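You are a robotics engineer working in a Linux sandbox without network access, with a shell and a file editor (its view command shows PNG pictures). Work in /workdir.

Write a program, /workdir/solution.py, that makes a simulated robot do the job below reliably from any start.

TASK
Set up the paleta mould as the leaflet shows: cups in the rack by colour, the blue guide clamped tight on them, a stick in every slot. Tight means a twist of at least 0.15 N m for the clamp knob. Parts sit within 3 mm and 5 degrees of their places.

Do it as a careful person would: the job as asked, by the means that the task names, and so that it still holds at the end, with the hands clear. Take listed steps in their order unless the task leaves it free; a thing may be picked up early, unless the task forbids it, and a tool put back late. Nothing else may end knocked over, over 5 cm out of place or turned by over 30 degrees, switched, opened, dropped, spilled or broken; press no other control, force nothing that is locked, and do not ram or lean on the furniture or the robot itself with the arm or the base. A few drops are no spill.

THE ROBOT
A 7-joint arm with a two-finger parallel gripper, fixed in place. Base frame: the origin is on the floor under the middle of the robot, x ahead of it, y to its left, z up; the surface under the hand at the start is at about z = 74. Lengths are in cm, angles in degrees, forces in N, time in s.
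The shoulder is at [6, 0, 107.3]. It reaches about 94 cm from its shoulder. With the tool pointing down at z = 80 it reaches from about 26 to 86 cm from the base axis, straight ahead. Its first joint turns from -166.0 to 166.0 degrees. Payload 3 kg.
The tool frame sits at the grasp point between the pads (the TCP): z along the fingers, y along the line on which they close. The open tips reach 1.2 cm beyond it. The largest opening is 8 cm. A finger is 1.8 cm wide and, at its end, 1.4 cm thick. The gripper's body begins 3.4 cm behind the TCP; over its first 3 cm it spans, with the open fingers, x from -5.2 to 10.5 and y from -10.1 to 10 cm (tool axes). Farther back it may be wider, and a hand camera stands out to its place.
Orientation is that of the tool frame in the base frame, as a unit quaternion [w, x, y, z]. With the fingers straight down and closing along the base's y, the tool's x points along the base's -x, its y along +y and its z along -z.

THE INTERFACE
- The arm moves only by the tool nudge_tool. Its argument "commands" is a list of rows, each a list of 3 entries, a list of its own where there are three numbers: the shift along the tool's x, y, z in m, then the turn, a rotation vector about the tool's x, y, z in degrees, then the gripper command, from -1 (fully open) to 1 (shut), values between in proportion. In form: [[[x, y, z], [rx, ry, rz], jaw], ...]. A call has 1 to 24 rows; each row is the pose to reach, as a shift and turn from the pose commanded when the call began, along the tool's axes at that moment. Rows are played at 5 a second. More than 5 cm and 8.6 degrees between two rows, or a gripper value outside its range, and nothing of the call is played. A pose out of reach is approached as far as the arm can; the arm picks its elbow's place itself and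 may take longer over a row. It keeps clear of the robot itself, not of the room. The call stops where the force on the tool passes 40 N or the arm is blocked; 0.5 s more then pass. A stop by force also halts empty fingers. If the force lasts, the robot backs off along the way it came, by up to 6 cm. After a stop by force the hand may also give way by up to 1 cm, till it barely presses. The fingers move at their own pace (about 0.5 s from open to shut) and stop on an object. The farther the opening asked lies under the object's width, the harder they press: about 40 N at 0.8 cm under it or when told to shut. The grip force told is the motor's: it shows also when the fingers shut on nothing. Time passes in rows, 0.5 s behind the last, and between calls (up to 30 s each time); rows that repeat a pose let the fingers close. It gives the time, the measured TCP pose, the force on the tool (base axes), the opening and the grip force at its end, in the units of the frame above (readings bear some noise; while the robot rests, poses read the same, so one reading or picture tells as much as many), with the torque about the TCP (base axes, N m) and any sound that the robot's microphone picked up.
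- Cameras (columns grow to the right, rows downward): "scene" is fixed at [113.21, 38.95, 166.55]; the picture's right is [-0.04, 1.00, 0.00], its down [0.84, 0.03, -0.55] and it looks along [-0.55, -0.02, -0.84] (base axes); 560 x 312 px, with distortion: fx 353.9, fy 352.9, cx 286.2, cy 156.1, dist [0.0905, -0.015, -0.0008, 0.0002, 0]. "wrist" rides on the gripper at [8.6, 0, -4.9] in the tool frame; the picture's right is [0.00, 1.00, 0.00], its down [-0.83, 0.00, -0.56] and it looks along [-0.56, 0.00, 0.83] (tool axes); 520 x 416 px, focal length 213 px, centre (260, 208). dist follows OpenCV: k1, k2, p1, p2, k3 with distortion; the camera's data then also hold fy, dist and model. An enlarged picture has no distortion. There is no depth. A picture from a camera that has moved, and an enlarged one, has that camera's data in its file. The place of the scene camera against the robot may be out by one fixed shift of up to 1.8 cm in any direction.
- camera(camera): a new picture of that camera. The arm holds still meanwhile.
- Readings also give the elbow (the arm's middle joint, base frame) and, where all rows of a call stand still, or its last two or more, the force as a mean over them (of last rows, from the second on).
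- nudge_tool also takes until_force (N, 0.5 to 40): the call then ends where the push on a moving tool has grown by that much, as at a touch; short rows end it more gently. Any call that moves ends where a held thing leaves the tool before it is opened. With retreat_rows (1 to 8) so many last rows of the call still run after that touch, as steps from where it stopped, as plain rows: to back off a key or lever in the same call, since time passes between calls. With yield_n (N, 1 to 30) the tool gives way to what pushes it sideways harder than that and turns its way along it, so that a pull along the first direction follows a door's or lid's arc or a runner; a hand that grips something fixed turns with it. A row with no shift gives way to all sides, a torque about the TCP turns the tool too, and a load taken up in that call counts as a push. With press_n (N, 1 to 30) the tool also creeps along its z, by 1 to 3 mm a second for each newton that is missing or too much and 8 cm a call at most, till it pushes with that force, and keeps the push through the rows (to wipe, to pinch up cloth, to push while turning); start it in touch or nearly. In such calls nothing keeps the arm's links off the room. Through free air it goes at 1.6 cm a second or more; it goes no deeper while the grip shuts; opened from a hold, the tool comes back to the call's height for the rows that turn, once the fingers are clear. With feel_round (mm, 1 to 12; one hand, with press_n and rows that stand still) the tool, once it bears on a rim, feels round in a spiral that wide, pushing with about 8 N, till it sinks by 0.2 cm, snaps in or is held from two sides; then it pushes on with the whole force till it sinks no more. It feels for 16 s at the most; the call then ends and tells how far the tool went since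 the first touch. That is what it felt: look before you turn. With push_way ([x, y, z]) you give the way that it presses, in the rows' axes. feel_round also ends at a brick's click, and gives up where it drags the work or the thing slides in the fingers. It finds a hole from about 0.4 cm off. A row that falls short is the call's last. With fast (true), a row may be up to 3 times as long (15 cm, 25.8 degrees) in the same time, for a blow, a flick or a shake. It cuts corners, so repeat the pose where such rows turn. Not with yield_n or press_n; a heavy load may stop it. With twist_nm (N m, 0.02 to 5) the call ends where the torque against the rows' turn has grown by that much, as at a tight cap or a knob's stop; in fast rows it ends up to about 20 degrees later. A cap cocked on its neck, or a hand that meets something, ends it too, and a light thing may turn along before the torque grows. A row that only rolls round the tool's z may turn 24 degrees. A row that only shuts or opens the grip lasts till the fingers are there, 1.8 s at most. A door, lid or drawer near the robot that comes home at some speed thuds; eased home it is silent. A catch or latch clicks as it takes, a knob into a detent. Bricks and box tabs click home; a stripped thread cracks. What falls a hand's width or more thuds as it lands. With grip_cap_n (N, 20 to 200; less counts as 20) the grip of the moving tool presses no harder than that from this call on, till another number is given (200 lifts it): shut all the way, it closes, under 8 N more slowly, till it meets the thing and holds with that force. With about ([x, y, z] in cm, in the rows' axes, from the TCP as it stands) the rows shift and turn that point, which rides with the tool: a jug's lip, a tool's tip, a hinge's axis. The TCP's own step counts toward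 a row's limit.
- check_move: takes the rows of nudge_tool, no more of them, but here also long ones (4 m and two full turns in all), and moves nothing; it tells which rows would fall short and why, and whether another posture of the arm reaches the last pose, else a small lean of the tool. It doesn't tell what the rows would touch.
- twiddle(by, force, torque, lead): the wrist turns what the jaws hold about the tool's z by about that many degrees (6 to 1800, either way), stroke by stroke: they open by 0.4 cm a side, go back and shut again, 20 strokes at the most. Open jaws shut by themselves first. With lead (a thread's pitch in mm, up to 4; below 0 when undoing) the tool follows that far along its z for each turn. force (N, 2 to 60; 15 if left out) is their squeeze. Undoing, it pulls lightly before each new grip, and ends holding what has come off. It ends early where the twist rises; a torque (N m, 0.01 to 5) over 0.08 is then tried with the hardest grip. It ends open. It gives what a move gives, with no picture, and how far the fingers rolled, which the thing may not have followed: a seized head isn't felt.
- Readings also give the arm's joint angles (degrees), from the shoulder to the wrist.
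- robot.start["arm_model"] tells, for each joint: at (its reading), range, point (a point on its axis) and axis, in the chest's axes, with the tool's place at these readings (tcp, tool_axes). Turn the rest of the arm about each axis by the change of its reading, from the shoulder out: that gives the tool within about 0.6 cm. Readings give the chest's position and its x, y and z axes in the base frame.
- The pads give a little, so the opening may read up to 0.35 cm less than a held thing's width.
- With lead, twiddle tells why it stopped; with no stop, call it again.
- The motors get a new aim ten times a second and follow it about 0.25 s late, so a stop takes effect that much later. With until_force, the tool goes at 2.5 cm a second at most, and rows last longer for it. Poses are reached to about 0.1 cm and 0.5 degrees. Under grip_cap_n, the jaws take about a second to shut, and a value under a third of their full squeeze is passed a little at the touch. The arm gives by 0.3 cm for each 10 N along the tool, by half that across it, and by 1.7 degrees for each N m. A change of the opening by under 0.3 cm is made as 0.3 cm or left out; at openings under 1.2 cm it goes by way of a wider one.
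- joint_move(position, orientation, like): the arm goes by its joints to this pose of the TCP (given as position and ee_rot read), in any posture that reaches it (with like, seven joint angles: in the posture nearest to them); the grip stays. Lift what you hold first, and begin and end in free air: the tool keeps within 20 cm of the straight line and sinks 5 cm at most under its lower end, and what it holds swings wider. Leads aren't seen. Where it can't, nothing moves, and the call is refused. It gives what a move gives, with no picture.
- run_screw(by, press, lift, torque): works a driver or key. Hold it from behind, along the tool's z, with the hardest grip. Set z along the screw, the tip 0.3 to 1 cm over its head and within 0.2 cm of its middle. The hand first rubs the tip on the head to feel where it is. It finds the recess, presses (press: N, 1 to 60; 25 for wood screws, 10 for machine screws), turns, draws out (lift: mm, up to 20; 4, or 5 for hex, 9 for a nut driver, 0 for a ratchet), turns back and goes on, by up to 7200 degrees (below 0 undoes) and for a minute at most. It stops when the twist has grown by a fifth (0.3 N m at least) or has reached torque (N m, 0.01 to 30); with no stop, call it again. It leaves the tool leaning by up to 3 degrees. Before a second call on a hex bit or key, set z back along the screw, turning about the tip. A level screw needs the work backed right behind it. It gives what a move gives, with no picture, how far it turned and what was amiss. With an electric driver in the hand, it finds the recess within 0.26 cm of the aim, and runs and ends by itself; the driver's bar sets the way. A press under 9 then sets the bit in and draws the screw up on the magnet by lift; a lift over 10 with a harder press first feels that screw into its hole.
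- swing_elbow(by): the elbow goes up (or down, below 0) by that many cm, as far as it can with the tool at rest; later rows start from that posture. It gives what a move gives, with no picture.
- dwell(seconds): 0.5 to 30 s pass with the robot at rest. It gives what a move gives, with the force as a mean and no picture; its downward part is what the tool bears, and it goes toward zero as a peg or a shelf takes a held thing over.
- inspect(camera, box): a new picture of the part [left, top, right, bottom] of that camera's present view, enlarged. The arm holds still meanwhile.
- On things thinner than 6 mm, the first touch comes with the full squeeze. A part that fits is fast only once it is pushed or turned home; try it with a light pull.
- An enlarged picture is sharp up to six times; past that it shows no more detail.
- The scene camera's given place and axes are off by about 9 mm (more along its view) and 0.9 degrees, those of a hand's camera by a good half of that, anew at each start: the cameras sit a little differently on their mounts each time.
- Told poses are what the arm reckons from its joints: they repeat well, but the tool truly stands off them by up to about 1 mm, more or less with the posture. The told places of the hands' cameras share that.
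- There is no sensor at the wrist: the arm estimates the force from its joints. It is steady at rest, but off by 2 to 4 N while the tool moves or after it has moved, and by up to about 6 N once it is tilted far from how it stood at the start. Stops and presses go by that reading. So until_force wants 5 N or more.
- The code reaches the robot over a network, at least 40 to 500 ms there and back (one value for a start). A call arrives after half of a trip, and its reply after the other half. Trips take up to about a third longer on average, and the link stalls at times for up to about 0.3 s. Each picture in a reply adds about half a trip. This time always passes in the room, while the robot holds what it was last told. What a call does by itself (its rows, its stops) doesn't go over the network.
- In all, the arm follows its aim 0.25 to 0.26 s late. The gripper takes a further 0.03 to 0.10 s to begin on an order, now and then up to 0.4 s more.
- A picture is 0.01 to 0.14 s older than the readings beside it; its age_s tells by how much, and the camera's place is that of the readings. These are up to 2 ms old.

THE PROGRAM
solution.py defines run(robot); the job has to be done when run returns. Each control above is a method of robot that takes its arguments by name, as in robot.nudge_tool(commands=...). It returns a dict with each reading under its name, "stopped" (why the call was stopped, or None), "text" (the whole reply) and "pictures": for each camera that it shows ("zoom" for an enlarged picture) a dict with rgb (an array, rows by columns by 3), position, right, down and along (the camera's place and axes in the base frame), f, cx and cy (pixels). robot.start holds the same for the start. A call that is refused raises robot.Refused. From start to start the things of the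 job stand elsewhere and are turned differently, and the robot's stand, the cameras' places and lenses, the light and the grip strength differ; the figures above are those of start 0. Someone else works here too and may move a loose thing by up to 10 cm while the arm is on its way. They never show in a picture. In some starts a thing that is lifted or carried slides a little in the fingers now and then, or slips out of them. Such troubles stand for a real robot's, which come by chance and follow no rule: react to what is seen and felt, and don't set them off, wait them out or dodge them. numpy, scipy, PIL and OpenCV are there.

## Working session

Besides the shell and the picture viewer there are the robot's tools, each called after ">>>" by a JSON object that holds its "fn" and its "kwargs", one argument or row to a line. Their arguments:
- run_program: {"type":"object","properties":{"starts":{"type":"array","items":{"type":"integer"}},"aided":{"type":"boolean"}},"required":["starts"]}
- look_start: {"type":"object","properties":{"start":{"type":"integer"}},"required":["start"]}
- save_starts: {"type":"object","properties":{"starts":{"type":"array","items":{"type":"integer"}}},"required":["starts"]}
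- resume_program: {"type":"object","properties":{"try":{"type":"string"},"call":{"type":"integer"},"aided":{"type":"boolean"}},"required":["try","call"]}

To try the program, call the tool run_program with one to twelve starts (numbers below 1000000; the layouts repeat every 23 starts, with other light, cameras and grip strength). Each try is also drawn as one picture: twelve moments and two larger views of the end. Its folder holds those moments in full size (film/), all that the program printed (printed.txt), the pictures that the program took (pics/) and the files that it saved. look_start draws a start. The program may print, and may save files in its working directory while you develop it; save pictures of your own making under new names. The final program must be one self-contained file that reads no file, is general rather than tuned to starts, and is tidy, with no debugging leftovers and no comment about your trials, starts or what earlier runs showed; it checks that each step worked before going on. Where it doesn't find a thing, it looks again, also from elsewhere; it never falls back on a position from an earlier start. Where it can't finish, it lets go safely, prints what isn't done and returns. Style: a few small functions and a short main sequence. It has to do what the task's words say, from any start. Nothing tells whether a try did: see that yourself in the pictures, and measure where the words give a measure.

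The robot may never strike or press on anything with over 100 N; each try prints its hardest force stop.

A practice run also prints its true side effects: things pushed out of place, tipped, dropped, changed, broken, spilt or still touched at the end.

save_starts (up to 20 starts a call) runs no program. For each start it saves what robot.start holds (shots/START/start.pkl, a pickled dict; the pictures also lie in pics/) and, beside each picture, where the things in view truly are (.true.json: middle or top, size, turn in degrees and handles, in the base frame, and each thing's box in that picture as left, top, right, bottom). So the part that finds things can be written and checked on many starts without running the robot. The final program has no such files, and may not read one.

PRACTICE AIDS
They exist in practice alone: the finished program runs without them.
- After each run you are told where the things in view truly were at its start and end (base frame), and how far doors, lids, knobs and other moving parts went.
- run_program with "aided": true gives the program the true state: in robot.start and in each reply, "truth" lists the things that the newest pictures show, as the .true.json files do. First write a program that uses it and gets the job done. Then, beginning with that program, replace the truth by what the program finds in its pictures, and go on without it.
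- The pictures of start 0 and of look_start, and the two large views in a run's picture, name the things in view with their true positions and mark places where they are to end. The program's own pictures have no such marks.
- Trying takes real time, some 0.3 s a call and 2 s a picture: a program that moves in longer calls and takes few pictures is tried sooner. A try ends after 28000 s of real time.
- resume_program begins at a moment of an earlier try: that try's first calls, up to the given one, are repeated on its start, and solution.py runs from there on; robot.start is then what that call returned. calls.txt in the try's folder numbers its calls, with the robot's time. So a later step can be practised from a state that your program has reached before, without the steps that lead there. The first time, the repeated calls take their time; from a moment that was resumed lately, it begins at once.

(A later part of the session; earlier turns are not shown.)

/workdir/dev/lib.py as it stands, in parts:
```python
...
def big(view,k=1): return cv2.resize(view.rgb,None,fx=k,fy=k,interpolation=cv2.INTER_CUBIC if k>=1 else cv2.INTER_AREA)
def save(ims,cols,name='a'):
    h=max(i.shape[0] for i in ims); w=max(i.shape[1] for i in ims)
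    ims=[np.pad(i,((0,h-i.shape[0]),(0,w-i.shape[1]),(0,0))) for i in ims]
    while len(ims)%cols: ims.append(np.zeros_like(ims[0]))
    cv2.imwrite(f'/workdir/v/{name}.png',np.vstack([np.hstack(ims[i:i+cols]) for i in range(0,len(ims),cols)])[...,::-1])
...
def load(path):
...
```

```bash
cd /workdir && cat src/d_see.py src/e_survey.py
```

```text
# ---------------------------------------------------------------- pictures

def camera_pose(picture):
    pose = shift(*picture["position"])
    pose[:3, :3] = Rotation.from_matrix(np.transpose([picture[k] for k in ("right", "down", "along")])).as_matrix()
    return pose


class View:
    """One picture with its camera."""

    def __init__(self, arm, camera, picture):
        self.arm, self.camera, self.rgb = arm, camera, picture["rgb"]
        self.told, self.tool, self.width = camera_pose(picture), arm.pose, arm.width
        self.focal = np.array([picture["f"], picture.get("fy", picture["f"])])
        self.centre = np.array([picture["cx"], picture["cy"]]) - 0.5
        self.dist = picture.get("dist")
        self.tints = {}

    @property
    def pose(self):
        return self.told @ self.arm.skew[self.camera]

    def project(self, points):
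        local = carry(inv(self.pose), points)
        flat = np.clip(local[..., :2] / np.maximum(local[..., 2:], 1e-3), -9, 9)
        if self.dist is not None:
            k1, k2, p1, p2, k3 = self.dist
            x, y = flat[..., 0], flat[..., 1]
            r = np.minimum(x * x + y * y, 1.5)
            flat = flat * (1 + r * (k1 + r * (k2 + r * k3)))[..., None] + np.stack(
                [2 * p1 * x * y + p2 * (r + 2 * x * x), p1 * (r + 2 * y * y) + 2 * p2 * x * y], -1)
        return flat * self.focal + self.centre

    def scale(self, points):
        """Pixels to the cm at the points."""
        return self.focal[0] / np.linalg.norm(points - self.pose[:3, 3], axis=-1)

    def sees(self, points):
        """Which points lie in the picture and are not hidden by the hand that carries the camera."""
        pixels = self.project(points)
        seen = ((pixels > 2) & (pixels < np.array(self.rgb.shape[1::-1]) - 3)).all(-1)
        if self.camera == "wrist":
            eye, local = carry(inv(self.tool), self.pose[:3, 3]), carry(inv(self.tool), points)
            for x in (1.0, 0.0, -1.0):
                share = (x - eye[0]) / np.minimum(local[..., 0] - eye[0], -1e-3)
                hit = eye + share[..., None] * (local - eye)
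                aside = np.abs(hit[..., 1]) - self.width / 2
                finger = (aside > -0.1) & (aside < 1.6 + 0.5 * np.maximum(-hit[..., 2], 0)) & (hit[..., 2] < 1.35)
                seen &= ~((share < 1) & (finger | (hit[..., 2] < -2.6)))
        return seen

    def sample(self, image, points):
        return pick(image, self.project(points))

    def tint(self, name):
        """A map of how much each pixel looks like the named material; 0.5 is the border."""
        self.tints = self.tints or tints(self.rgb * self.arm.gain[self.camera])
        return self.tints[name]


def pick(image, pixels):
    """The image's values at pixels of any array shape."""
    flat = np.float32(pixels).reshape(-1, 2)
    padded = np.concatenate([flat, np.zeros((-len(flat) % 256, 2), np.float32)]).reshape(-1, 256, 2)
    values = cv2.remap(image, padded, None, cv2.INTER_LINEAR, borderMode=cv2.BORDER_REPLICATE)
    return values.reshape(-1, *image.shape[2:])[:len(flat)].reshape(*pixels.shape[:-1], *image.shape[2:])


def ramp(value, low, high):
    return np.clip((value - low) / (high - low), 0, 1)


def tints(rgb):
    """For each material, a map of how much each pixel looks like it."""
    rgb = cv2.GaussianBlur(np.float32(rgb), (0, 0), 0.7)
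    r, g, b = np.moveaxis(rgb, -1, 0)
    total = r + g + b + 10
    u, v = (r - g) / total, (g - b) / total
    maps = {"red": ramp(u, 0.2, 0.34) * ramp(v, 0.19, 0.12),
            "yellow": ramp(v - 0.35 * u, 0.115, 0.19) * ramp(u, -0.02, 0.04),
            "green": ramp(np.minimum(-u, v), 0.02, 0.1),
            "purple": ramp(np.minimum(1.5 * u, -v), 0.02, 0.12),
            "brass": ramp(v + 0.5 * u, 0.2, 0.27) * ramp(u, 0.0, 0.05),
            "black": ramp(total, 330, 200) * ramp(u + v, -0.085, -0.04) * ramp(u + v, 0.2, 0.13),
            "blue": ramp(-v, 0.03, 0.1) * ramp(u, 0.05, 0.02) * ramp(u - v, 0.0, 0.035),
            "warm": (r - b) / (r + b + 6),
            "any": np.sqrt(rgb / 255)}
    hollows = {name: binary_fill_holes(maps[name] > 0.5) & (maps[name] <= 0.5) for name in COLOURS}
    for name in COLOURS:
        maps[name][np.any(list(hollows.values()), 0)] = 0
        maps[name][hollows[name]] = 1
    maps["cup"] = np.max([maps[name] for name in COLOURS], 0)
    maps["black"] *= 1 - maps["cup"]
    maps["knob"] = np.maximum(maps["black"], maps["brass"])
    return maps


def balance(view, rack):
    """Sets the camera's colour gains so that the board's wood has its usual colour."""
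    points = carry(rack, grid(np.arange(-10, 21.0), np.arange(-38, 39.0), [0.0]).reshape(-1, 3))
    colours = view.sample(np.float32(view.rgb), points[view.sees(points)])
    warm = (colours[:, 0] - colours[:, 2]) / (colours[:, 0] + colours[:, 2] + 6)
    colours = colours[(warm > np.percentile(warm, 45)) & (warm < np.percentile(warm, 85))]
    view.arm.gain[view.camera] = WOOD / np.median(colours[colours[:, 1] >= np.median(colours[:, 1])], 0)
    view.tints = {}


# ---------------------------------------------------------------- fitting edges

def along(edges, spacing):
    """Points spread along the edges, and the way each edge runs."""
    counts = np.round(np.linalg.norm(edges[:, 1] - edges[:, 0], axis=1) / spacing + 0.3).astype(int)
    which = np.repeat(np.arange(len(edges)), counts)
    share = (np.arange(len(which)) - np.repeat(np.cumsum(counts) - counts, counts) + 0.5) / counts[which]
    ways = edges[which, 1] - edges[which, 0]
    return edges[which, 0] + ways * share[:, None], unit(ways)


def silhouette(view, pose, corners):
    """The edges that bound a convex body in the picture; the body lies to their left."""
    return loop(corners[cv2.convexHull(np.float32(view.project(carry(pose, corners))), clockwise=True, returnPoints=False)[:, 0]])


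def snap(view, pose, edges, material, reach):
    """Searches across the edges, up to reach cm, for where the picture shows them."""
    points, ways = along(edges, max(0.2, np.linalg.norm(edges[:, 1] - edges[:, 0], axis=1).sum() / 300))
    seen = view.sees(carry(pose, points))
    points, ways = points[seen], ways[seen]
    if len(points) < 4:
        return None
    pixels, scale = view.project(carry(pose, points)), view.scale(carry(pose, points))
    run = unit(view.project(carry(pose, points + 0.02 * ways)) - pixels)
    normal = np.stack([-run[:, 1], run[:, 0]], 1)
    span = np.maximum(reach * scale, 2.5)
    offsets = span[:, None] * np.linspace(-1, 1, 25)
    spots = pixels[:, None] + offsets[..., None] * normal[:, None]
    gap = np.maximum(span / 10, 0.8)[:, None, None] * normal[:, None]

    def drop(image, gap):
        return np.mean([pick(image, spots + k * run[:, None] - gap) - pick(image, spots + k * run[:, None] + gap) for k in (-1.5, 0, 1.5)], 0)

    change = drop(view.tint("any"), gap)
    step = 3 * np.linalg.norm(change, axis=-1)
    if material == "dark":
        step = np.maximum(-2 * change.sum(-1), 0)
    elif material == "warm":
        step = np.maximum(drop(view.tint(material), gap), 0)
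    elif material != "any":
        step *= np.clip(drop(view.tint(material), 2.5 * gap) + (0.1 if reach > 0.3 else 0.7), 0.05, 1)
    best = np.clip((step * (1 - 0.5 * np.linspace(-1, 1, 25) ** 2)).argmax(1), 1, 23)
    rows = np.arange(len(best))
    before, peak, after = step[rows, best - 1], step[rows, best], step[rows, best + 1]
    nudge = np.clip((after - before) / np.maximum(4 * peak - 2 * (before + after), 1e-4), -1, 1)
    found = pixels + (offsets[rows, best] + nudge * span / 12)[:, None] * normal
    return points, found, normal, np.clip(peak / 0.25, 0, 1), 1 / np.maximum(scale * reach / 5, 0.6)


def fit(views, pose, shape, spread, reaches, about=np.eye(4)):
    """Moves a pose till the shape's edges meet the pictures' edges.

    shape(view, pose) lists (edges, material); spread holds the expected errors of the three shifts
    and turns, in the frame `about` of the thing, with 0 for those that stay. Gives the pose and the
    share of the edges that was found.
    """
    spread = np.array(spread, float)
    free, values, base, back = spread > 0, np.zeros(np.count_nonzero(spread)), pose @ about, inv(about)

    def posed(values):
        full = np.zeros(6)
        full[free] = values * spread[free]
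        return base @ shift(*full[:3]) @ turn(*full[3:]) @ back

    def misses(values):
        moved = posed(values)
        return np.concatenate([((view.project(carry(moved, points)) - found) * normal).sum(1) * sharpness
                               for view, (points, found, normal, _, sharpness) in matches])

    share = 0.0
    for reach in reaches:
        matches = [(view, snap(view, pose, edges, material, reach)) for view in views for edges, material in shape(view, pose)]
        matches = [(view, match) for view, match in matches if match]
        if not matches:
            return pose, 0.0
        strength = np.concatenate([match[3] for _, match in matches])
        miss = misses(values)
        slope = np.stack([misses(values + 1e-3 * row) - miss for row in np.eye(len(values))], 1) / 1e-3
        step = np.zeros(len(values))
        for softness in (4, 2, 1.5, 1, 1):
            weight = strength / (1 + ((miss + slope @ step) / softness) ** 2) ** 2
            step = -np.linalg.solve((slope.T * weight) @ slope + 4 * np.eye(len(values)), (slope.T * weight) @ miss + 4 * values)
        values = values + step
        pose, share = posed(values), np.mean(strength * (np.abs(miss + slope @ step) < 1.5))
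    return pose, share


def fixed(edges, material="any"):
    return lambda view, pose: [(edges, material)]


# ---------------------------------------------------------------- the board and what is fixed on it

def overhead(view, material, pose, half, cell):
    """A material's map as seen from above on the plane of pose; rows run along x."""
    axis = np.arange(-half, half + cell / 2, cell)
    points = carry(pose, grid(axis, axis, [0.0])[:, :, 0])
    return view.sample(view.tint(material), points), view.sees(points)


def best_match(picture, pattern, cell, yaws):
    """The level pose, from the picture's middle, at which the pattern fits best, and how well."""
    size, best = len(picture), (-1.0, None)
    pattern = np.float32(pattern - pattern.mean())
    for yaw in yaws:
        turned = cv2.warpAffine(picture, cv2.getRotationMatrix2D(((size - 1) / 2,) * 2, -yaw, 1), (size, size),
                                borderMode=cv2.BORDER_REPLICATE)
        _, score, _, corner = cv2.minMaxLoc(cv2.matchTemplate(turned, pattern, cv2.TM_CCORR) / (pattern ** 2).sum())
        if score > best[0]:
            best = score, turn(z=yaw) @ shift(*(np.array(corner[::-1]) + np.array(pattern.shape) / 2 - size / 2) * cell)
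    return best[1], best[0]


def find_board(view):
    """The rack's frame, roughly: a warm board on a cool table, with the blue guide on the label's side."""
    x, y = np.moveaxis(grid(np.arange(-24, 24.1), np.arange(-48, 48.1)), -1, 0)
    pattern = np.where((np.abs(x) < 16.4) & (np.abs(y) < 39.9), np.where(np.abs(y) < 16, 0.5, 1.0), 0.0)
    plane = shift(z=BOARD_HEIGHT)
    warm, seen = overhead(view, "warm", plane, 130, 1.0)
    pose, score = best_match(np.where(seen, np.clip(warm, -0.1, 0.25), np.float32(0.03)), pattern, 1.0, np.arange(0, 180, 3))
    if score < 0.12:
        return None
    middle = plane @ pose
    balance(view, middle @ shift(-5.4))
    guide = spot_guide(view, middle @ shift(z=2))
    if guide is None:
        return None
    rack = middle @ turn(z=0 if (inv(middle) @ guide)[0, 3] > 0 else 180) @ shift(-5.4)
    return fit([view], rack, fixed(BOARD_EDGES, "warm"), (3, 3, 0, 0, 0, 3), (3, 1.5, 0.8))[0]


def find_leaflet(view, rack):
    """The leaflet's foot: where a pale panel that faces the board stands out most from what is round it."""
    points, ways = along(LEAFLET_EDGES, 2.5)
    outward = np.cross(ways, LEAFLET_FACE[:3, 2])
    spots = grid(np.arange(-30, -8, 0.7), np.arange(-42, 42, 0.7), [-TABLE_DROP]).reshape(-1, 1, 3)
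    pale, best = view.tint("any").min(-1) + view.tint("any")[..., 0], (-9, None)
    for yaw in np.arange(-16, 17, 2):
        inner, outer = (carry(rack, spots + carry(turn(z=yaw), points + side * outward)) for side in (-0.7, 0.7))
        score = (np.clip(view.sample(pale, inner) - view.sample(pale, outer), -0.15, 0.25) * view.sees(outer)).mean(1)
        if score.max() > best[0]:
            best = score.max(), rack @ level(spots[score.argmax(), 0], yaw)
    return best[1] if best[0] > 0.05 else None


def find_dots(view, pose, reach):
    """The pixel of each of the guide's dark dots near where pose puts it; NaN where there is none."""
    patch = grid(*[np.arange(-reach - 0.6, reach + 0.61, 0.04)] * 2, [0.0])[:, :, 0]
    middle, found = len(patch) // 2, np.full((len(DOTS), 2), np.nan)
    for i, dot in enumerate(DOTS):
        values = view.sample(view.tint("any")[..., 2].copy(), carry(pose, dot + patch)) ** 2
        ground = np.percentile(values, 75)
        dark = np.clip((ground - values) / max(ground - np.percentile(values, 3), 1e-3), 0, 1)
        count, labels, stats, centres = cv2.connectedComponentsWithStats(np.uint8(dark > 0.5))
        round_ones = [k for k in range(1, count) if 170 < stats[k, 4] < 420 and 14 < stats[k, 2:4].min() and stats[k, 2:4].max() < 26]
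        if round_ones and values.min() < 0.8 * ground:
            k = min(round_ones, key=lambda k: np.linalg.norm(centres[k] - middle))
            weight = np.clip(dark * 1.6 - 0.3, 0, 1) * cv2.dilate(np.uint8(labels == k), np.ones((5, 5)))
            spot = carry(pose, dot + (patch * weight[..., None]).sum((0, 1)) / weight.sum())
            if view.sees(spot + 0.4 * np.array([X, -X, Y, -Y])).all():
                found[i] = view.project(spot)
    return found


def spot_guide(view, near, half=26):
    """The guide's pose, roughly, on the plane of near."""
    x, y = np.moveaxis(grid(np.arange(-5, 5.1, 0.25), np.arange(-17, 17.1, 0.25)), -1, 0)
    blue, seen = overhead(view, "blue", near, half, 0.25)
    pose, score = best_match(blue * seen, (np.abs(x) < 3.4) & (np.abs(y) < 15.25), 0.25, np.arange(-90, 90, 1.5))
    return near @ pose if score > 0.15 else None


def calibrate(arm, views, guesses):
    """Finds how the hand camera truly sits, and the guide's pose, from views of the guide's dots."""
    dots = [find_dots(view, guess, 0.7) for view, guess in zip(views, guesses)]
    if sum(np.isfinite(found[:, 0]).sum() >= 8 for found in dots) < 3:
        return None

    def misses(values):
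        arm.skew["wrist"] = shift(*values[:3]) @ turn(*values[3:6])
        points = carry(guesses[0] @ shift(*values[6:9]) @ turn(z=values[9]), DOTS)
        return np.concatenate([np.nan_to_num((view.project(points) - found) / view.scale(points)[:, None] / 0.02).ravel()
                               for view, found in zip(views, dots)] + [values[:6] / 0.6, values[8:9] / 0.03])

    values = least_squares(misses, np.zeros(10)).x
    values = least_squares(misses, values, loss="soft_l1").x
    left = np.abs(misses(values))
    return guesses[0] @ shift(*values[6:9]) @ turn(z=values[9]) if np.median(left[left > 0]) < 2 else None
```

```bash
cd /workdir && cat src/f_things.py src/g_bench.py
```

```text
# ---------------------------------------------------------------- loose parts

Hold = namedtuple("Hold", "pose width cost final")


class Kind:
    """A kind of part: its convex bodies, the ways it can lie and how many sides it has that look alike."""

    def __init__(self, name, bodies, rests, sides, cell, marks=None):
        self.name, self.bodies, self.sides, self.marks = name, bodies, sides, marks
        self.boxes = [(corners.min(0), corners.max(0)) for corners, _ in bodies]
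        self.holds = []
        self.corners = np.concatenate([corners for corners, _ in bodies])
        self.low, self.high = self.corners.min(0), self.corners.max(0)
        self.middle = (self.low + self.high) / 2
        self.faces = ConvexHull(self.corners).equations
        points = self.middle + grid(*[np.arange(-k, k + 1) * cell for k in ((self.high - self.middle) / cell + 2).astype(int)]).reshape(-1, 3)
        depth = self.depth(points)
        self.inside, self.shell = points[depth > 0.2], points[(depth < -0.4) & (depth > -0.4 - cell)]
        self.balls = np.concatenate([np.column_stack([points, depth])[depth > 0.2][::2], np.pad(self.corners[::2], ((0, 0), (0, 1)))])
        self.rests = [shift(*-carry(rest, self.middle)[:2], -carry(rest, self.corners)[:, 2].min()) @ rest for rest in rests]

    def depth(self, points):
        """How far inside the part the points lie."""
        return -(points @ self.faces[:, :3].T + self.faces[:, 3]).max(-1)

    def add_holds(self, yaw, width, heights, tilts, backs, cost=0.0, final=False):
        """Ways to grip across a width: tilted from the part's axis, and drawn back toward the fingertips."""
        hand = hand_balls(width + 2 * MARGIN)
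        for height, tilt, back in itertools.product(heights, tilts, backs):
            for tilt in {tilt, -tilt}:
                pose = downward((0, 0, height), yaw, tilt) @ shift(z=-back)
                bite = max(self.depth(carry(pose, (0, 0, z))) - 0.4 * z for z in (0.2, 0.6, 1.0))
                if bite > 0 and clearance([box(np.eye(4), *corners) for corners in self.boxes], [pose], hand)[0] > 0.25:
                    self.holds.append(Hold(pose, width, cost + 0.2 * back + ramp(bite, 0.6, 0), final))


def lathe(*profile):
    return np.concatenate([ring(radius, radius, z, radius, 24) for radius, z in profile])


def prism(half_x, half_y, radius, *heights):
    return np.concatenate([ring(half_x, half_y, z, radius) for z in heights])


CUP = Kind("cup", [(np.concatenate([ring(0.95, 2.25, 0, 0.3), ring(1.25, 2.55, 8.8, 0.4)]), None)],
           [turn(), turn(y=91.8), turn(x=91.8), turn(x=180)], 2, 0.8, loop(ring(1.1, 2.4, 8.8, 0.25)))
CUP.add_holds(90, 2.5, (7.8, 7.2), (0, 12, 24), (0, 0.6), final=True)
CUP.add_holds(90, 2.5, (7.8, 7.2), (35, 45, 55, 65), (0, 0.6))
CUP.add_holds(0, 5.1, (7.8, 7.2), (0, 12, 24, 35, 45, 55, 65), (0, 0.6), 0.2)
CUP.add_holds(90, 2.4, (2.0, 4.4, 6.5), (60, 75, 90, 105, 120, 135), (0.6, 1.5, 2.1), 0.2)
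CUP.add_holds(0, 4.9, (2.0, 4.4, 6.5), (60, 75, 90, 105, 120, 135), (0.3, 0.7), 0.2)
KNOB = Kind("knob", [(lathe((1.3, 0.65), (1.42, 0.85), (1.42, 1.9), (1.25, 2.1)), "black"), (lathe((0.9, 0), (0.9, 0.65)), "brass")],
            [turn(), turn(y=90), turn(x=180)], 24, 0.5)
KNOB.add_holds(0, 2.9, (1.4,), (0,), (0.25,), final=True)
KNOB.add_holds(0, 2.9, (1.4,), (15, 28, 40, 48, 62, 75, 90, 105, 118, 132, 140, 152, 180), (0.25, 0.6, 1.0))
GUIDE = Kind("guide", [(prism(3.4, 15.3, 0.05, -GUIDE_THICK, 0), None), (prism(0.55, 2.0, 0.2, 0, 2.2), None)],
             [turn()], 2, 1.0, np.concatenate([loop(ring(0.375, 0.375, 0, 0.375, 8) + dot) for dot in DOTS]))
GUIDE.add_holds(90, 1.1, (1.5,), (0, 12), (0,), final=True)
GUIDE.add_holds(0, 4.0, (1.6,), (0, 12, 24), (0, 0.4), 0.5)
STICK = Kind("stick", [(carry(shift(z=5.7) @ turn(y=90), prism(5.7, 0.5, 0.5, -0.1, 0.1)), None)], [turn(), turn(y=90)], 2, 0.5)
GUIDE.least = 0.6
CUP.least, KNOB.least, CUP.home, KNOB.home = 0.7, 0.55, (5, -33, 0), (15, 18, 0)


class Thing:
    """One loose part, and where it is thought to be."""

    def __init__(self, kind, material, pose=None):
        self.kind, self.material, self.pose = kind, material, pose
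        self.name = f"{material} cup" if kind is CUP else kind.name
        self.in_hand, self.sure, self.done = None, False, False

    @property
    def middle(self):
        return carry(self.pose, self.kind.middle)

    def bodies(self, view, pose):
        """Its bodies with their materials, the farthest from the camera first."""
        eye = carry(inv(pose), view.pose[:3, 3])
        return sorted([(corners, material or self.material) for corners, material in self.kind.bodies],
                      key=lambda body: -np.linalg.norm(body[0].mean(0) - eye))

    def shape(self, view, pose):
        edges = [(silhouette(view, pose, corners), material) for corners, material in self.bodies(view, pose)]
        if self.kind.marks is not None and angle(carry(inv(pose), view.pose[:3, 3]) - self.kind.marks[0, 0], Z) < 75:
            edges.append((self.kind.marks, "dark"))
        return edges


def ground(boxes, points):
    """The height of the highest level top under each point."""
    height = np.zeros(points.shape[:-1])
    for pose, half in boxes:
        over = (np.abs((points - pose[:3, 3]) @ pose[:3, :2]) < half[:2]).all(-1)
        height = np.where(over & (pose[2, 2] > 0.99), np.maximum(height, pose[2, 3] + half[2]), height)
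    return height


def evidence(view, material, points):
    """How much the picture shows the material at the points, and where no other cup is in the way."""
    value = view.sample(view.tint(material), points)
    return value, view.sees(points) & (view.sample(view.tint("cup"), points) - value < 0.5)


def agreement(views, thing, pose):
    """From 0 to 1, how well the thing's image at the pose covers its colours; None where no view can tell."""
    middle, span = carry(pose, thing.kind.middle), np.linalg.norm(thing.kind.high - thing.kind.middle) + 1
    shared = total = 0.0
    for view in views:
        across = unit(np.cross(middle - view.pose[:3, 3], view.pose[:3, 1]))
        down = unit(np.cross(middle - view.pose[:3, 3], across))
        points = middle + grid(*[np.linspace(-span, span, 70)] * 2).reshape(-1, 2) @ [across, down]
        pixels, drawn, near = view.project(points), np.full(len(points), -1), False
        bodies = thing.bodies(view, pose)
        for i, (corners, _) in enumerate(bodies):
            sides = ConvexHull(view.project(carry(pose, corners)), qhull_options="QJ").equations
            outside = (pixels @ sides[:, :2].T + sides[:, 2]).max(1) / view.scale(middle)
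            drawn, near = np.where(outside < 0, i, drawn), near | (outside < 0.6)
        open_ = near & evidence(view, thing.material, points)[1]
        if open_.sum() > 0.3 * near.sum():
            for i, (_, material) in enumerate(bodies):
                value, mask = view.sample(view.tint(material), points[open_]), drawn[open_] == i
                shared, total = shared + 2 * value[mask].sum(), total + value.sum() + mask.sum()
    return shared / total if total else None


def settle(views, thing, pose, spread, reaches=(0.8, 0.5, 0.3, 0.2, 0.12)):
    """Fits a thing to the pictures, with the spread along the base's axes; gives a score and the pose."""
    about = inv(pose) @ shift(*carry(pose, thing.kind.middle))
    pose, _ = fit(views, pose, thing.shape, spread, reaches, about)
    return agreement(views, thing, pose) or 0.0, pose


def search(views, thing, floors, others, middle, half):
    """The score and the pose of the best way a thing could rest within half of the middle."""
    kind, cell = thing.kind, 0.5
    corner = np.array([*middle[:2] - half, BOARD_HEIGHT - TABLE_DROP + cell / 2])
    flat = corner + grid(*[np.arange(0, 2 * half, cell)] * 2, [0.0])[:, :, 0]
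    floor = ground(floors, flat)
    space = flat[:, :, None] + np.arange(0, 14, cell)[:, None] * Z
    shown, seen = np.zeros((2, *space.shape[:-1]))
    for view in views:
        value, open_ = evidence(view, thing.material, space)
        shown, seen = shown + value * open_, seen + open_
    filled = (shown / np.maximum(seen, 2)) ** 3 * (space[..., 2] > floor[..., None])
    busy = filled > 0.05
    filled[busy] *= distance_to(others, space[busy]) > 0.5
    heap = cv2.GaussianBlur((filled * (space[..., 2] < floor[..., None] + kind.high.max())).sum(2), (0, 0), 2)
    peaks = np.argwhere((heap == cv2.dilate(heap, np.ones((9, 9)))) & (heap > 0.2))
    guesses = []
    for peak, rest in itertools.product(peaks[np.argsort(-heap[tuple(peaks.T)])[:5]], kind.rests):
        spots = tuple(np.clip(peak + grid(*[np.arange(-5, 6)] * 2).reshape(-1, 2), 0, len(flat) - 1).T)
        spots = np.column_stack([flat[spots][:, :2], floor[spots]])
        for yaw in np.arange(0, 360 / kind.sides if abs(rest[2, 2]) > 0.9 else 360, 30):
            scores = 0
            for points, sign in ((kind.inside, 1), (kind.shell[::3], -1)):
                cells = np.round((spots[:, None] + carry(turn(z=yaw) @ rest, points) - corner) / cell).astype(int)
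                scores = scores + sign * filled[tuple(np.moveaxis(np.clip(cells, 0, np.array(filled.shape) - 1), -1, 0))].mean(-1)
            guesses.append((scores.max(), level(spots[scores.argmax()], yaw) @ rest))
    guesses.sort(key=lambda guess: -guess[0])
    fits = [settle(views, thing, pose, (1, 1, 0.05, 0, 0, 20)) for score, pose in guesses[:14] if score > 0.55 * guesses[0][0]]
    thing.fits = fits
    return max(fits, key=lambda found: found[0], default=(0.0, None))


# ---------------------------------------------------------------- the bench: what stands where, and safe ways between

class Bench:
    """What is known about the table, and moves that keep clear of it."""

    def __init__(self, robot):
        self.arm = Arm(robot)
        self.rack = self.leaflet = self.holder = None
        self.things, self.views = [], []
        self.held = None
        self.log = {}

    def fixtures(self):
        boxes = [box(self.rack, *corners) for corners in [TABLE, BOARD] + RACK_BOXES + SUPPORTS]
        boxes.append(box(self.leaflet @ LEAFLET_FACE, (-LEAFLET_HEIGHT / 2, -LEAFLET_WIDTH / 2, -0.5),
                         (LEAFLET_HEIGHT / 2, LEAFLET_WIDTH / 2, 0.3)))
        boxes.append(box(self.leaflet, (-22, -LEAFLET_WIDTH / 2, 0), (-12, LEAFLET_WIDTH / 2, 20)))
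        return boxes + [box(self.holder, *HOLDER)]

    def obstacles(self, without=None):
        return self.fixtures() + [box(thing.pose, *corners) for thing in self.things for corners in thing.kind.boxes
                                  if thing.pose is not None and thing not in (without, self.held)]

    def keep_outs(self):
        """The obstacles, and while a part is unaccounted for, all the room in which it could be."""
        lost = not self.things or any(thing.pose is None for thing in self.things)
        return self.obstacles() + [box(self.rack, (-14, -55, 0), (30, 45, 11.5))] * lost

    def gaps(self, poses, joints, boxes, opening=None):
        """The gaps that the hand with its load, and the arm, leave at each pose."""
        balls = hand_balls(self.arm.width if opening is None else opening)
        if self.held:
            load = self.held.kind.balls
            balls = np.concatenate([balls, np.column_stack([carry(self.held.in_hand, load[:, :3]), load[:, 3]])])
        return clearance(boxes, poses, balls), self.arm.linkage.clearance(boxes, joints)

    def route(self, goal, height):
        """Three legs to the goal: up to that height, across by the joints, and down."""
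        arm = self.arm
        high = [shift(z=max(height - pose[2, 3], 0)) @ pose for pose in (arm.pose, goal)]
        legs = [between(arm.pose, high[0], 3), None, between(high[1], goal, 3)]
        joints, reached = arm.linkage.solve([arm.pose] + legs[0] + [high[1]] + legs[2])
        split = len(legs[0]) + 1
        joints[:split, 6] += np.round((arm.joints[6] - joints[:split, 6]) / 360) * 360
        change = joints[split] - joints[split - 1]
        count = int((np.abs(change) / [3, 3, 5, 5, 6, 6, 6]).max()) + 1
        across = joints[split - 1] + np.outer(np.arange(1, count + 1) / count, change)
        legs[1] = list(arm.linkage.poses(across[:-1])) + [high[1]]
        return legs, np.concatenate([joints[:split], across, joints[split + 1:]]), reached[split:].all()

    def travel(self, goal):
        """Goes to a pose in free air by the lowest clear way."""
        arm, boxes, best = self.arm, self.keep_outs(), (-99, None)
        lowest = min(arm.pose[2, 3], goal[2, 3])
        for height in lowest + np.array([0, 2, 4, 6, 9, 12, 16, 21, 27, 34, 42]):
            legs, joints, reached = self.route(goal, height)
            hand, links = self.gaps([arm.pose] + sum(legs, []), joints, boxes)
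            spare = min(hand.min() - min(1.5, hand[0] - 0.05, hand[-1] - 0.05), links.min() - min(3, links[0] - 0.2, links[-1] - 0.2))
            if reached and spare > best[0]:
                best = spare, legs
            if best[0] >= 0:
                break
        if best[0] < -0.7:
            raise Trouble("no clear way for the arm")
        for leg in best[1]:
            if apart(arm.pose, leg[-1]) > 0.25 or np.linalg.norm(rotvec(inv(arm.pose) @ leg[-1])) > 0.5:
                stop = arm.follow([pose for a, b in zip([arm.pose] + leg, leg) for pose in between(a, b, 4.6, 8)])
                if stop:
                    raise Trouble(f"a move was stopped: {stop}")
                if leg is best[1][1]:
                    arm.raise_elbow()

    def hidden(self, view, thing):
        """Whether something else stands between the camera and a thing."""
        return distance_to(self.obstacles(thing), np.linspace(view.pose[:3, 3], thing.middle, 60)).min() < 0.7

    def bearing(self, point):
        return heading(point - self.arm.linkage.shoulder)

    def view_of(self, point, distance, yaw, lean=0.0):
        """Looks at a point with the hand camera, from as near to the wished stand as the arm can."""
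        mount, stands = self.arm.mounts[0], []
        for farther, swing, tilt in itertools.product((0, 4, 9, 16), (0, 20, -20, 45, -45, 80, -80), (0, 12, -12, 26)):
            pose = downward((0, 0, 0), self.bearing(point) + yaw + swing, lean + tilt)
            pose[:3, 3] = point - carry(pose @ mount, (distance + farther) * Z)
            stands.append((farther / 4 + abs(swing) / 20 + abs(tilt) / 12, pose))
        poses = [pose for _, pose in sorted(stands, key=lambda stand: stand[0])]
        joints, reached = self.arm.linkage.solve(poses)
        hand, links = self.gaps(poses, joints, self.keep_outs())
        good = np.flatnonzero(reached & (hand > 2) & (links > 4))
        if not len(good):
            raise Trouble("no place to look from")
        self.travel(poses[good[0]])
        return self.arm.look()
```

```bash
cd /workdir && cat src/h_find.py src/i_plan.py src/j_handle.py
```

```text
# ---------------------------------------------------------------- finding everything

RACK_VIEWS = [((8, 0, 3), 28, 0, 0), ((8, -7, 3), 26, 60, 0), ((8, 7, 3), 26, -60, 0), ((6, 0, 3), 30, 0, -22)]
WIDE_VIEWS = [((14, 20, 0), 34, -50, -5), ((14, 16, 0), 34, 50, -5),
              ((5, -28, 3), 34, 65, -5), ((5, -32, 3), 34, 0, -12), ((5, -34, 3), 34, -65, -5)]
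FAR_VIEWS = [((x, y, 0), 40, yaw, -8) for x, y in ((15, -45), (20, -5), (15, 40), (-12, 25)) for yaw in (-45, 45)]


def tour(bench, stands):
    for point, distance, yaw, lean in stands:
        yield bench.view_of(carry(bench.rack, point), distance, yaw, lean)


def first_look(bench):
    """Places the board and the leaflet roughly, by the scene camera."""
    arm = bench.arm
    for height in (116, 128):
        arm.rise(max(height - arm.pose[2, 3], 1))
        scene = arm.look("scene")
        bench.rack = find_board(scene)
        bench.leaflet = None if bench.rack is None else find_leaflet(scene, bench.rack)
        if bench.leaflet is not None:
            bench.holder = bench.rack @ shift(*HOLDER_PLACE)
            return scene
    raise Trouble("the board and the leaflet were not found")


def measure_fixtures(bench, scene):
    """Calibrates both cameras and measures rack, holder and leaflet; gives the guide's pose."""
    arm, rough = bench.arm, bench.rack
    guide, dotted, guesses, close, wide = rough @ shift(*GUIDE_PLACE), [], [], [], []
    for view in tour(bench, RACK_VIEWS + WIDE_VIEWS):
        if not wide:
            balance(view, rough)
        wide.append(view)
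        guess = spot_guide(view, guide) if view.sees(carry(guide, DOTS)).mean() > 0.9 else None
        if guess is not None:
            dotted.append(arm.zoom(view, carry(guess, DOTS), 12))
            guesses.append(guess)
        if len(close) < len(RACK_VIEWS):
            close.append(arm.zoom(view, carry(rough, RACK_EDGES), 20))
    guide = calibrate(arm, dotted, guesses)
    if guide is None:
        return None
    bench.rack, share = fit(close, guide @ inv(shift(*GUIDE_PLACE)), fixed(RACK_EDGES), (1, 1, 0, 0, 0, 1), (0.6, 0.3, 0.15, 0.1))
    if share < 0.45:
        bench.rack = rough
        return None
    arm.skew["scene"] = inv(scene.told) @ bench.rack @ inv(rough) @ scene.pose
    leaflet = bench.rack @ inv(rough) @ bench.leaflet
    align_scene(bench)
    bench.leaflet = fit([scene] + wide[-3:], leaflet, fixed(LEAFLET_EDGES), (2, 2, 0, 0, 0, 4), (2.5, 1.5, 0.8, 0.4))[0]
    bench.holder = fit(wide, bench.rack @ shift(*HOLDER_PLACE), fixed(HOLDER_EDGES), (1, 1, 0, 0, 0, 2), (0.8, 0.4, 0.2))[0]
    bench.views = wide
    bench.log.update(dotted=dotted, close=close, wide=wide, scene=[scene], guide=guide, share=share)
    return guide


def align_scene(bench):
    """Corrects the scene camera's place by the board and the rack."""
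    scene = bench.arm.look("scene")
    views = [scene, bench.arm.zoom(scene, carry(bench.rack, RACK_EDGES), 20)]
    seen, _ = fit(views, bench.rack, lambda view, pose: [(BOARD_EDGES, "warm"), (RACK_EDGES, "any")],
                  (2, 2, 3, 1, 1, 1), (1.5, 1, 0.5, 0.3, 0.2))
    bench.arm.skew["scene"] = inv(scene.told) @ bench.rack @ inv(seen) @ scene.pose


def seek(bench, thing, views, middle, half):
    """Puts a thing where the views show it best, if they do."""
    thing.pose = None
    floors = [box(bench.rack, *corners) for corners in (TABLE, BOARD, RACK_BOXES[1])] + [box(bench.holder, *HOLDER)]
    floors += [box(other.pose, *GUIDE.boxes[0]) for other in bench.things if other.kind is GUIDE and other.pose is not None]
    score, pose = search(views, thing, floors, bench.obstacles()[2:], middle, half)
    note('seek', thing.material, score, None if pose is None else pz(inv(bench.rack) @ pose), np.array([f[0] for f in thing.fits]))
    if score > thing.kind.least:
        thing.pose = pose
    return thing.pose is not None


def locate(bench, thing):
    """Finds a thing from close by: where it was last, else anywhere on the table."""
    arm = bench.arm
    for stands in (None, RACK_VIEWS[1:3] + WIDE_VIEWS, FAR_VIEWS):
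        if stands and not seek(bench, thing, list(tour(bench, stands)) + [arm.look("scene")], carry(bench.rack, (8, 0, 0)), 62):
            continue
        for _ in range(2 if thing.pose is not None else 0):
            middle, around = thing.middle, thing.middle + 1.25 * (carry(thing.pose, thing.kind.corners) - thing.middle)
            wide, close = [], []
            for yaw, lean in ((-55, 0), (0, -25), (55, 0)):
                wide.append(bench.view_of(middle, 22, yaw, lean))
                close.append(arm.zoom(wide[-1], around, 12))
            bench.log.setdefault('located', []).extend(close)
            if seek(bench, thing, close, middle, 7) and np.linalg.norm(thing.middle - middle) < 1.5:
                thing.sure = True
                return
            if not seek(bench, thing, wide, middle, 20):
                break
    raise Trouble(f"a {thing.name} was not found")


def survey(bench):
    """Finds the fixtures and lists the loose parts."""
    scene = first_look(bench)
    guide = measure_fixtures(bench, scene)
    if guide is None:
        guide = measure_fixtures(bench, scene)
    if guide is None:
        raise Trouble("the guide and the rack were not found")
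    bench.things = [Thing(GUIDE, "blue", guide)] + [Thing(STICK, "any", bench.holder @ shift(x, y)) for x, y in POCKETS]
    loose = [Thing(CUP, colour) for colour in 2 * COLOURS] + [Thing(KNOB, "knob") for _ in STUDS]
    bench.things += loose
    for thing in loose:
        seek(bench, thing, bench.views[-3:] if thing.kind is CUP else bench.views[:-3], carry(bench.rack, thing.kind.home), 32)
        thing.sure = thing.kind is CUP and thing.pose is not None and thing.pose[2, 2] > 0.9
    for thing in loose:
        if thing.pose is None:
            locate(bench, thing)


# ---------------------------------------------------------------- choosing holds

Step = namedtuple("Step", "cost hold tool stop")
REGRIP_COST = 2.5


def strain(bench, tools, opening, boxes):
    """What it costs to put the tool at each pose from above; infinite where the arm can't, or would touch."""
    costs = np.full(len(tools), np.inf)
    live = np.flatnonzero((tools[:, 2, 2] < -0.4) & (np.abs(tools[:, 2, 1]) < 0.15))
    if not len(live):
        return costs
    boxes = [one for one in boxes if distance_to([one], tools[live, :3, 3]).min() < 45]
    near = [one for one in boxes if distance_to([one], tools[live, :3, 3]).min() < 20]
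    gap = clearance(near, tools[live], hand_balls(opening))
    live, gap = live[gap > 0.12], gap[gap > 0.12]
    if len(live):
        joints, reached = bench.arm.linkage.solve(tools[live])
        room = bench.arm.linkage.clearance(boxes, joints)
        cost = (2 * np.exp(-gap / 0.3) + 2 * np.exp(-room / 1.5) + 2 * (1 + tools[live, 2, 2]) + 0.5 * ramp(joints[:, 3], 55, 31)
                + 0.1 * np.abs(joints[:, 6] + 20) / 180)
        costs[live] = np.where(reached & (room > 1), cost, np.inf)
    return costs


def hold_costs(bench, thing, poses, holds, boxes):
    """For each pose of a thing and each hold, the least cost and the tool's pose, over the thing's like sides."""
    sides = np.array([turn(z=360 * k / thing.kind.sides) for k in range(thing.kind.sides)])
    tools = np.asarray(poses)[:, None, None] @ sides @ np.array([hold.pose for hold in holds])[:, None]
    costs, widths = np.empty(tools.shape[:3]), np.array([hold.width for hold in holds])
    for width in set(widths):
        some = tools[:, widths == width]
        costs[:, widths == width] = strain(bench, some.reshape(-1, 4, 4), width + 2 * MARGIN, boxes).reshape(some.shape[:3])
    best = costs.argmin(2)[..., None, None, None]
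    return costs.min(2) + [hold.cost for hold in holds], np.take_along_axis(tools, best, 2)[:, :, 0]


def free_spot(bench, thing):
    """The middle of the emptiest level patch within easy reach."""
    boxes = bench.obstacles(thing)
    points = carry(bench.rack, grid(np.arange(-20, 30, 2.0), np.arange(-50, 50, 2.0), [0.0]).reshape(-1, 3))
    heights = ground(boxes, points[:, None] + ring(6, 6, 0, 6, 8))
    points[:, 2] = heights[:, 0]
    reach = np.linalg.norm((points - bench.arm.linkage.shoulder)[:, :2], axis=1)
    merit = np.minimum(distance_to(boxes[2:], points + 5 * Z), 18) - 0.5 * np.maximum(np.abs(reach - 62) - 6, 0)
    merit -= 0.02 * np.linalg.norm(points - thing.middle, axis=1)
    return points[np.where((np.ptp(heights, axis=1) < 0.1) & (heights[:, 0] > 0), merit, -99).argmax()]


def stops_for(bench, thing):
    """Poses in which a thing may be set down for a new hold; a knob has room to be turned over on the guide."""
    spots = [free_spot(bench, thing)]
    if thing.kind is KNOB:
        spots += [carry(bench.rack, (0, y, BLOCK_TOP + GUIDE_THICK)) for y in (-7.0, 7.0)]
    return [level(spot, bench.bearing(spot) + yaw) @ rest for spot in spots for rest in thing.kind.rests if rest[2, 2] > -0.5
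            for yaw in np.arange(0, 360 / thing.kind.sides if rest[2, 2] > 0.5 else 360, 45)]


def plan(bench, thing, goal, direct=False):
    """The cheapest first step toward the goal, or None where no hold reaches the thing."""
    boxes, holds = bench.obstacles(thing), thing.kind.holds
    (here, there), (tools, _) = hold_costs(bench, thing, [thing.pose, goal], holds, boxes)
    there[[not hold.final for hold in holds]] = np.inf
    stops, onward = [goal], there[None]
    if not direct and (here + there).min() > REGRIP_COST and np.isfinite(here).any():
        stops += stops_for(bench, thing)
        costs = hold_costs(bench, thing, stops[1:], holds, boxes)[0]
        for _ in range(4):
            onward = np.vstack([there, costs + (costs + onward.min(0)).min(1)[:, None] + REGRIP_COST])
    stop, hold = np.unravel_index((here + onward).argmin(), onward.shape)
    cost = here[hold] + onward[stop, hold]
    return Step(cost, holds[hold], tools[hold], stops[stop]) if np.isfinite(cost) else None


def aim(bench, thing, pose):
    """Of the like poses of the held thing, the one that the tool brings it to most easily."""
    poses = [pose @ turn(z=360 * k / thing.kind.sides) for k in range(thing.kind.sides)]
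    costs = strain(bench, np.array(poses) @ inv(thing.in_hand), bench.arm.width + 2 * MARGIN, bench.obstacles())
    if not np.isfinite(costs.min()):
        raise Trouble(f"the {thing.name} sits badly in the hand")
    return poses[costs.argmin()]


# ---------------------------------------------------------------- picking up and setting down

def close_up(bench, thing, view=None):
    """An enlarged picture of a thing from where the hand is."""
    view = view or bench.arm.look()
    pose = bench.arm.pose @ thing.in_hand if thing is bench.held else thing.pose
    return bench.arm.zoom(view, carry(pose, thing.kind.corners), 22)


def check_round(bench, thing):
    """Looks at a thing and its neighbours once more; says whether all are where they were."""
    view = bench.arm.look()
    for other in bench.things:
        if other.kind in (CUP, KNOB) and not other.done and other is not thing and np.linalg.norm(other.middle - thing.middle) < 16:
            score = agreement([view], other, other.pose)
            if score is not None and score < 0.35 and not bench.hidden(view, other):
                note('bystander', other.name, score)
                other.sure = False
    score, pose = settle([close_up(bench, thing, view)], thing, thing.pose, (0.7, 0.7, 0.03, 0, 0, 10))
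    note('hover', thing.name, round(score, 2), pz(inv(thing.pose) @ pose))
    thing.sure = score > thing.kind.least
    if thing.sure:
        thing.pose = pose
    return thing.sure


def check_load(bench):
    """Measures how the held thing sits in the fingers."""
    arm, thing = bench.arm, bench.held
    view = close_up(bench, thing)
    best = (0.0, 0.0, None)
    for slide, swing in ((0, 0), (0.9, 0), (0, 12), (0, -12), (1.8, 0), (0, 28), (0, -28)):
        guess = shift(z=-slide) @ arm.pose @ turn(y=swing) @ thing.in_hand
        pose, share = fit([view], guess, thing.shape, (0.5, 0.05, 0.5, 1, 6, 1), (0.7, 0.4, 0.25, 0.15, 0.1), inv(guess) @ arm.pose)
        best = max(best, (agreement([view], thing, pose) or 0.0, share, pose), key=lambda found: found[0] + found[1])
        if best[0] > thing.kind.least and best[1] > 0.5:
            break
    bench.log.setdefault('loads', []).append(view)
    if best[0] < thing.kind.least - 0.1:
        raise Trouble(f"the {thing.name} is not in the hand")
    note('load', thing.name, best[0], best[1], pz(inv(thing.in_hand) @ inv(arm.pose) @ best[2]), arm.width)
    thing.in_hand = inv(arm.pose) @ best[2]


def height_over(bench, thing, tool):
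    """How far the tool has to rise for its fingertips to be well over the thing."""
    return max(carry(thing.pose, thing.kind.corners)[:, 2].max() - tool[2, 3], 0) + 3.5


def pick_up(bench, thing, step):
    arm, hold = bench.arm, inv(thing.pose) @ step.tool
    arm.jaws(step.hold.width + 2 * MARGIN)
    bench.travel(shift(z=height_over(bench, thing, step.tool)) @ step.tool)
    if not check_round(bench, thing):
        raise Trouble(f"the {thing.name} has moved")
    tool = thing.pose @ hold
    arm.line(shift(z=arm.pose[2, 3] - tool[2, 3] - 1) @ tool)
    if arm.line(tool, 1.0, until_force=12):
        raise Trouble(f"the fingers met something at the {thing.name}")
    arm.jaws(0, grip_cap_n=20 if thing.kind is CUP else 40)
    note('grip', arm.width, pz(inv(tool) @ arm.pose))
    if abs(arm.width - step.hold.width) > 0.8:
        raise Trouble(f"the {thing.name} was missed")
    bench.held, thing.in_hand, thing.sure = thing, inv(hold), False
    arm.rise(3, 1.0)
    check_load(bench)


def bring_over(bench, pose, height):
    """Carries the held thing to a height over the pose and measures the hold there; gives the like pose it chose."""
    thing = bench.held
    pose = aim(bench, thing, pose)
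    bench.travel(shift(z=height) @ pose @ inv(thing.in_hand))
    check_load(bench)
    return pose


def lower(bench, pose, force=9):
    """Lowers the held thing straight onto a pose; gives how far short it ended."""
    arm, tool = bench.arm, pose @ inv(bench.held.in_hand)
    start = shift(z=max(arm.pose[2, 3] - tool[2, 3] - 0.3, 0.5)) @ tool
    arm.line(start)
    way = between(start, shift(z=0.5) @ tool, 0.5) + between(shift(z=0.5) @ tool, shift(z=-0.12) @ tool, 0.11)
    stop = arm.follow(way + way[-1:], until_force=force)
    note('lower', bool(stop), pz(inv(tool) @ arm.pose), arm.force)
    return arm.pose[2, 3] - tool[2, 3]


def let_go(bench):
    arm, thing = bench.arm, bench.held
    thing.pose, bench.held = arm.pose @ thing.in_hand, None
    arm.jaws(arm.width + 2 * MARGIN + 0.1)
    arm.rise(height_over(bench, thing, arm.pose), 2.0)


def set_down(bench, pose):
    thing = bench.held
    pose = bring_over(bench, pose, 3)
    lower(bench, pose)
    let_go(bench)
    score, thing.pose = settle([close_up(bench, thing)], thing, pose, (0.7, 0.7, 0.03, 0, 0, 10))
    note('down', round(score, 2), pz(inv(pose) @ thing.pose))
    thing.sure = thing.kind is CUP and score > 0.85


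def seat_cup(bench, goal):
    cup = bench.held
    goal = bring_over(bench, goal, 10)
    for dx, dy in ((0, 0), (0, 0), (0.2, 0), (-0.2, 0), (0, 0.2), (0, -0.2)):
        short = lower(bench, goal @ shift(dx, dy))
        if short < 1:
            break
        bench.arm.rise(1.5)
        check_load(bench)
    else:
        raise Trouble(f"the {cup.name} would not go in")
    let_go(bench)
    score, cup.pose = settle([close_up(bench, cup)], cup, goal, (0.3, 0.3, 0.3, 1, 1, 3))
    note('seated', short, round(score, 2), pz(inv(goal) @ cup.pose))
    cup.pose, cup.done = goal, True


def install(bench, thing, goal, seat):
    """Brings a thing to its goal, with as many new holds and new tries as that takes."""
    for _ in range(6):
        if not thing.sure:
            locate(bench, thing)
        step = plan(bench, thing, goal)
        if step is None:
            raise Trouble(f"the {thing.name} is out of reach")
        note('plan', thing.name, round(step.cost, 2), pz(inv(bench.rack) @ thing.pose), 'hold', pz(step.hold.pose), step.hold.width, 'stop', pz(inv(bench.rack) @ step.stop))
        pick_up(bench, thing, step)
        if step.stop is goal:
            return seat(bench, goal)
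        set_down(bench, step.stop)


def fill_rack(bench):
    """Puts in the cups, the easiest first."""
    places = [(COLOURS[i // 2], bench.rack @ shift(x, y, CUP_SEAT)) for i, (x, y) in enumerate(PLACES)]
    while places:
        pairs = [(cup, i) for cup in bench.things for i, (colour, _) in enumerate(places) if cup.material == colour and not cup.done]
        steps = [plan(bench, cup, places[i][1], direct=True) for cup, i in pairs]
        cup, i = pairs[np.argmin([step.cost if step else 99 for step in steps])]
        install(bench, cup, places.pop(i)[1], seat_cup)
```

```bash
cd /workdir && cat dev/dbg.py dev/lib.py dev/m.py dev/mk dev/t4.py; cat runs/013_start1/printed.txt | head -40
```

```text
def pz(P): return np.r_[P[:3,3],rotvec(P)].round(2)
OUT = []
BLOB = None
def note(*a):
    if OUT:
        print('[%d]' % OUT[1].n, *[round(float(x), 2) if isinstance(x, (float, np.floating)) else x for x in a], file=OUT[0], flush=True)

class Counted:
    def __init__(self, robot): self.r, self.n = robot, 0
    def __getattr__(self, k):
        f = getattr(self.r, k)
        if not callable(f) or k == 'Refused': return f
        def g(**kw):
            self.n += 1
            return f(**kw)
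        return g

def dump(bench):
    import pickle
    arm = bench.arm
    strip = lambda v: {k: x for k, x in v.__dict__.items() if k not in ('arm', 'tints')}
    L = {k: [strip(v) for v in x] if isinstance(x, list) and x and isinstance(x[0], View) else x for k, x in bench.log.items()}
    pickle.dump(dict(L, skew=arm.skew, gain=arm.gain, mounts=arm.mounts, rack=bench.rack, leaflet=bench.leaflet, holder=bench.holder,
                     things=[(t.kind.name, t.material, t.pose, t.done) for t in bench.things]), open('log.pkl', 'wb'))

def debug_run(robot, job):
    import traceback, time
    np.set_printoptions(suppress=True, linewidth=200, precision=2)
    robot = Counted(robot)
    OUT[:] = [open('out.txt', 'w'), robot]
    START[:] = [robot.start]
    bench = restore(robot, BLOB) if BLOB else Bench(robot)
    try:
        job(bench)
        note('END cpu', time.process_time())
    except Exception as e:
        note(traceback.format_exc())
        print('EXC', repr(e)[:150])
    finally:
        dump(bench)

def checkpoint(bench, name):
    import pickle
    arm = bench.arm
    kinds = {k.name: k for k in (CUP, KNOB, GUIDE, STICK)}
    pickle.dump(dict(n=OUT[1].n, start={k: v for k, v in START[0].items() if k != 'pictures'},
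                     arm={k: v for k, v in arm.__dict__.items() if k not in ('robot', 'linkage')},
                     bench={k: v for k, v in bench.__dict__.items() if k not in ('arm', 'things', 'views', 'log', 'held')},
                     things=[dict(t.__dict__, kind=t.kind.name, fits=None) for t in bench.things]), open(name + '.cp', 'wb'))
    note('CHECKPOINT', name)

START = []
def restore(robot, blob):
    import pickle, base64
    D = pickle.loads(base64.b64decode(blob))
    START[:] = [D['start']]
    kinds = {k.name: k for k in (CUP, KNOB, GUIDE, STICK)}
    arm = Arm.__new__(Arm); arm.__dict__.update(D['arm']); arm.robot = robot; arm.linkage = Linkage(D['start'])
    bench = Bench.__new__(Bench); bench.__dict__.update(D['bench']); bench.arm, bench.log, bench.held, bench.views = arm, {}, None, []
    bench.things = []
    for d in D['things']:
        t = Thing(kinds[d['kind']], d['material']); t.__dict__.update(d, kind=kinds[d['kind']]); bench.things.append(t)
    robot.n = D['n']
    return bench
import glob, pickle, json, sys, numpy as np, cv2
np.set_printoptions(suppress=True,linewidth=170,precision=2)
for f in sorted(glob.glob('/workdir/src/[a-y]_*.py')): exec(compile(open(f).read(),f,'exec'))
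sys.path.insert(0,'/workdir/dev')
import shots
class Still:
    def __init__(s,n): s.start=shots.start(n)
def true_rack(n):
    o,U,V=shots.board(n); return level(o+[0,0,75.2],heading(V))
def draw(im,view,pose,edges,c=(255,0,255),k=1):
    for e in (view.project(carry(pose,edges))+.5)*k-.5:
        if np.abs(e).max()<5000: cv2.line(im,tuple((e[0]*16).astype(int)),tuple((e[1]*16).astype(int)),c,1,cv2.LINE_AA,4)
def big(view,k=1): return cv2.resize(view.rgb,None,fx=k,fy=k,interpolation=cv2.INTER_CUBIC if k>=1 else cv2.INTER_AREA)
def save(ims,cols,name='a'):
    h=max(i.shape[0] for i in ims); w=max(i.shape[1] for i in ims)
    ims=[np.pad(i,((0,h-i.shape[0]),(0,w-i.shape[1]),(0,0))) for i in ims]
    while len(ims)%cols: ims.append(np.zeros_like(ims[0]))
    cv2.imwrite(f'/workdir/v/{name}.png',np.vstack([np.hstack(ims[i:i+cols]) for i in range(0,len(ims),cols)])[...,::-1])
def pz(P): return np.r_[P[:3,3],rotvec(P)].round(2)
def note(*a): print(*a)
def load(path):
    L=pickle.load(open(path,'rb'))
    class A: pass
    arm=A(); arm.skew=L['skew']; arm.gain=L['gain']; arm.mounts=L['mounts']
    def mk(d):
        v=View.__new__(View); v.__dict__.update(d); v.arm=arm; v.tints={}; return v
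    for k,x in list(L.items()):
        if isinstance(x,list) and x and isinstance(x[0],dict) and 'rgb' in x[0]: L[k]=[mk(d) for d in x]
    L['arm']=arm
    return L
import sys, cv2, numpy as np
# usage: m.py out cols scale files...
out,cols,sc=sys.argv[1],int(sys.argv[2]),float(sys.argv[3])
ims=[]
for f in sys.argv[4:]:
    im=cv2.imread(f); im=cv2.resize(im,None,fx=sc,fy=sc,interpolation=cv2.INTER_CUBIC if sc>1 else cv2.INTER_AREA)
    cv2.putText(im,f.split('/')[-1][:-4],(3,14),0,.5,(0,255,255),1); ims.append(im)
h=max(i.shape[0] for i in ims); w=max(i.shape[1] for i in ims)
ims=[np.pad(i,((0,h-i.shape[0]),(0,w-i.shape[1]),(0,0))) for i in ims]
while len(ims)%cols: ims.append(np.zeros_like(ims[0]))
cv2.imwrite(out,np.vstack([np.hstack(ims[i:i+cols]) for i in range(0,len(ims),cols)]))
#!/bin/sh
# usage: mk job [checkpoint file]
cd /workdir && cat src/[a-y]_*.py dev/dbg.py dev/$1.py > solution.py
if [ -n "$2" ]; then echo "BLOB = '$(base64 -w0 $2)'" >> solution.py; python3 -c "import pickle;print('call',pickle.load(open('$2','rb'))['n'])"; fi
python3 -c "import solution"

def job(bench):
    survey(bench)
    note('rack', pz(bench.rack), 'guide', pz(bench.log['guide']), bench.log['share'], pz(bench.arm.skew['wrist']))
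    fill_rack(bench)
    checkpoint(bench, 'cups')

def run(robot):
    debug_run(robot, job)
```

```bash
cd /workdir && cat > dev/o6.py <<'E'
import sys; sys.path.insert(0,'/workdir/dev')
from lib import *
L=load(sys.argv[1]+'/log.pkl')
vs=eval(sys.argv[2]); k=float(sys.argv[4]) if len(sys.argv)>4 else 1
save([big(v,k) for v in vs],int(sys.argv[3]))
E
python3 dev/o6.py runs/013_start1 "L['shots']" 3
```

```text
(no output)
```

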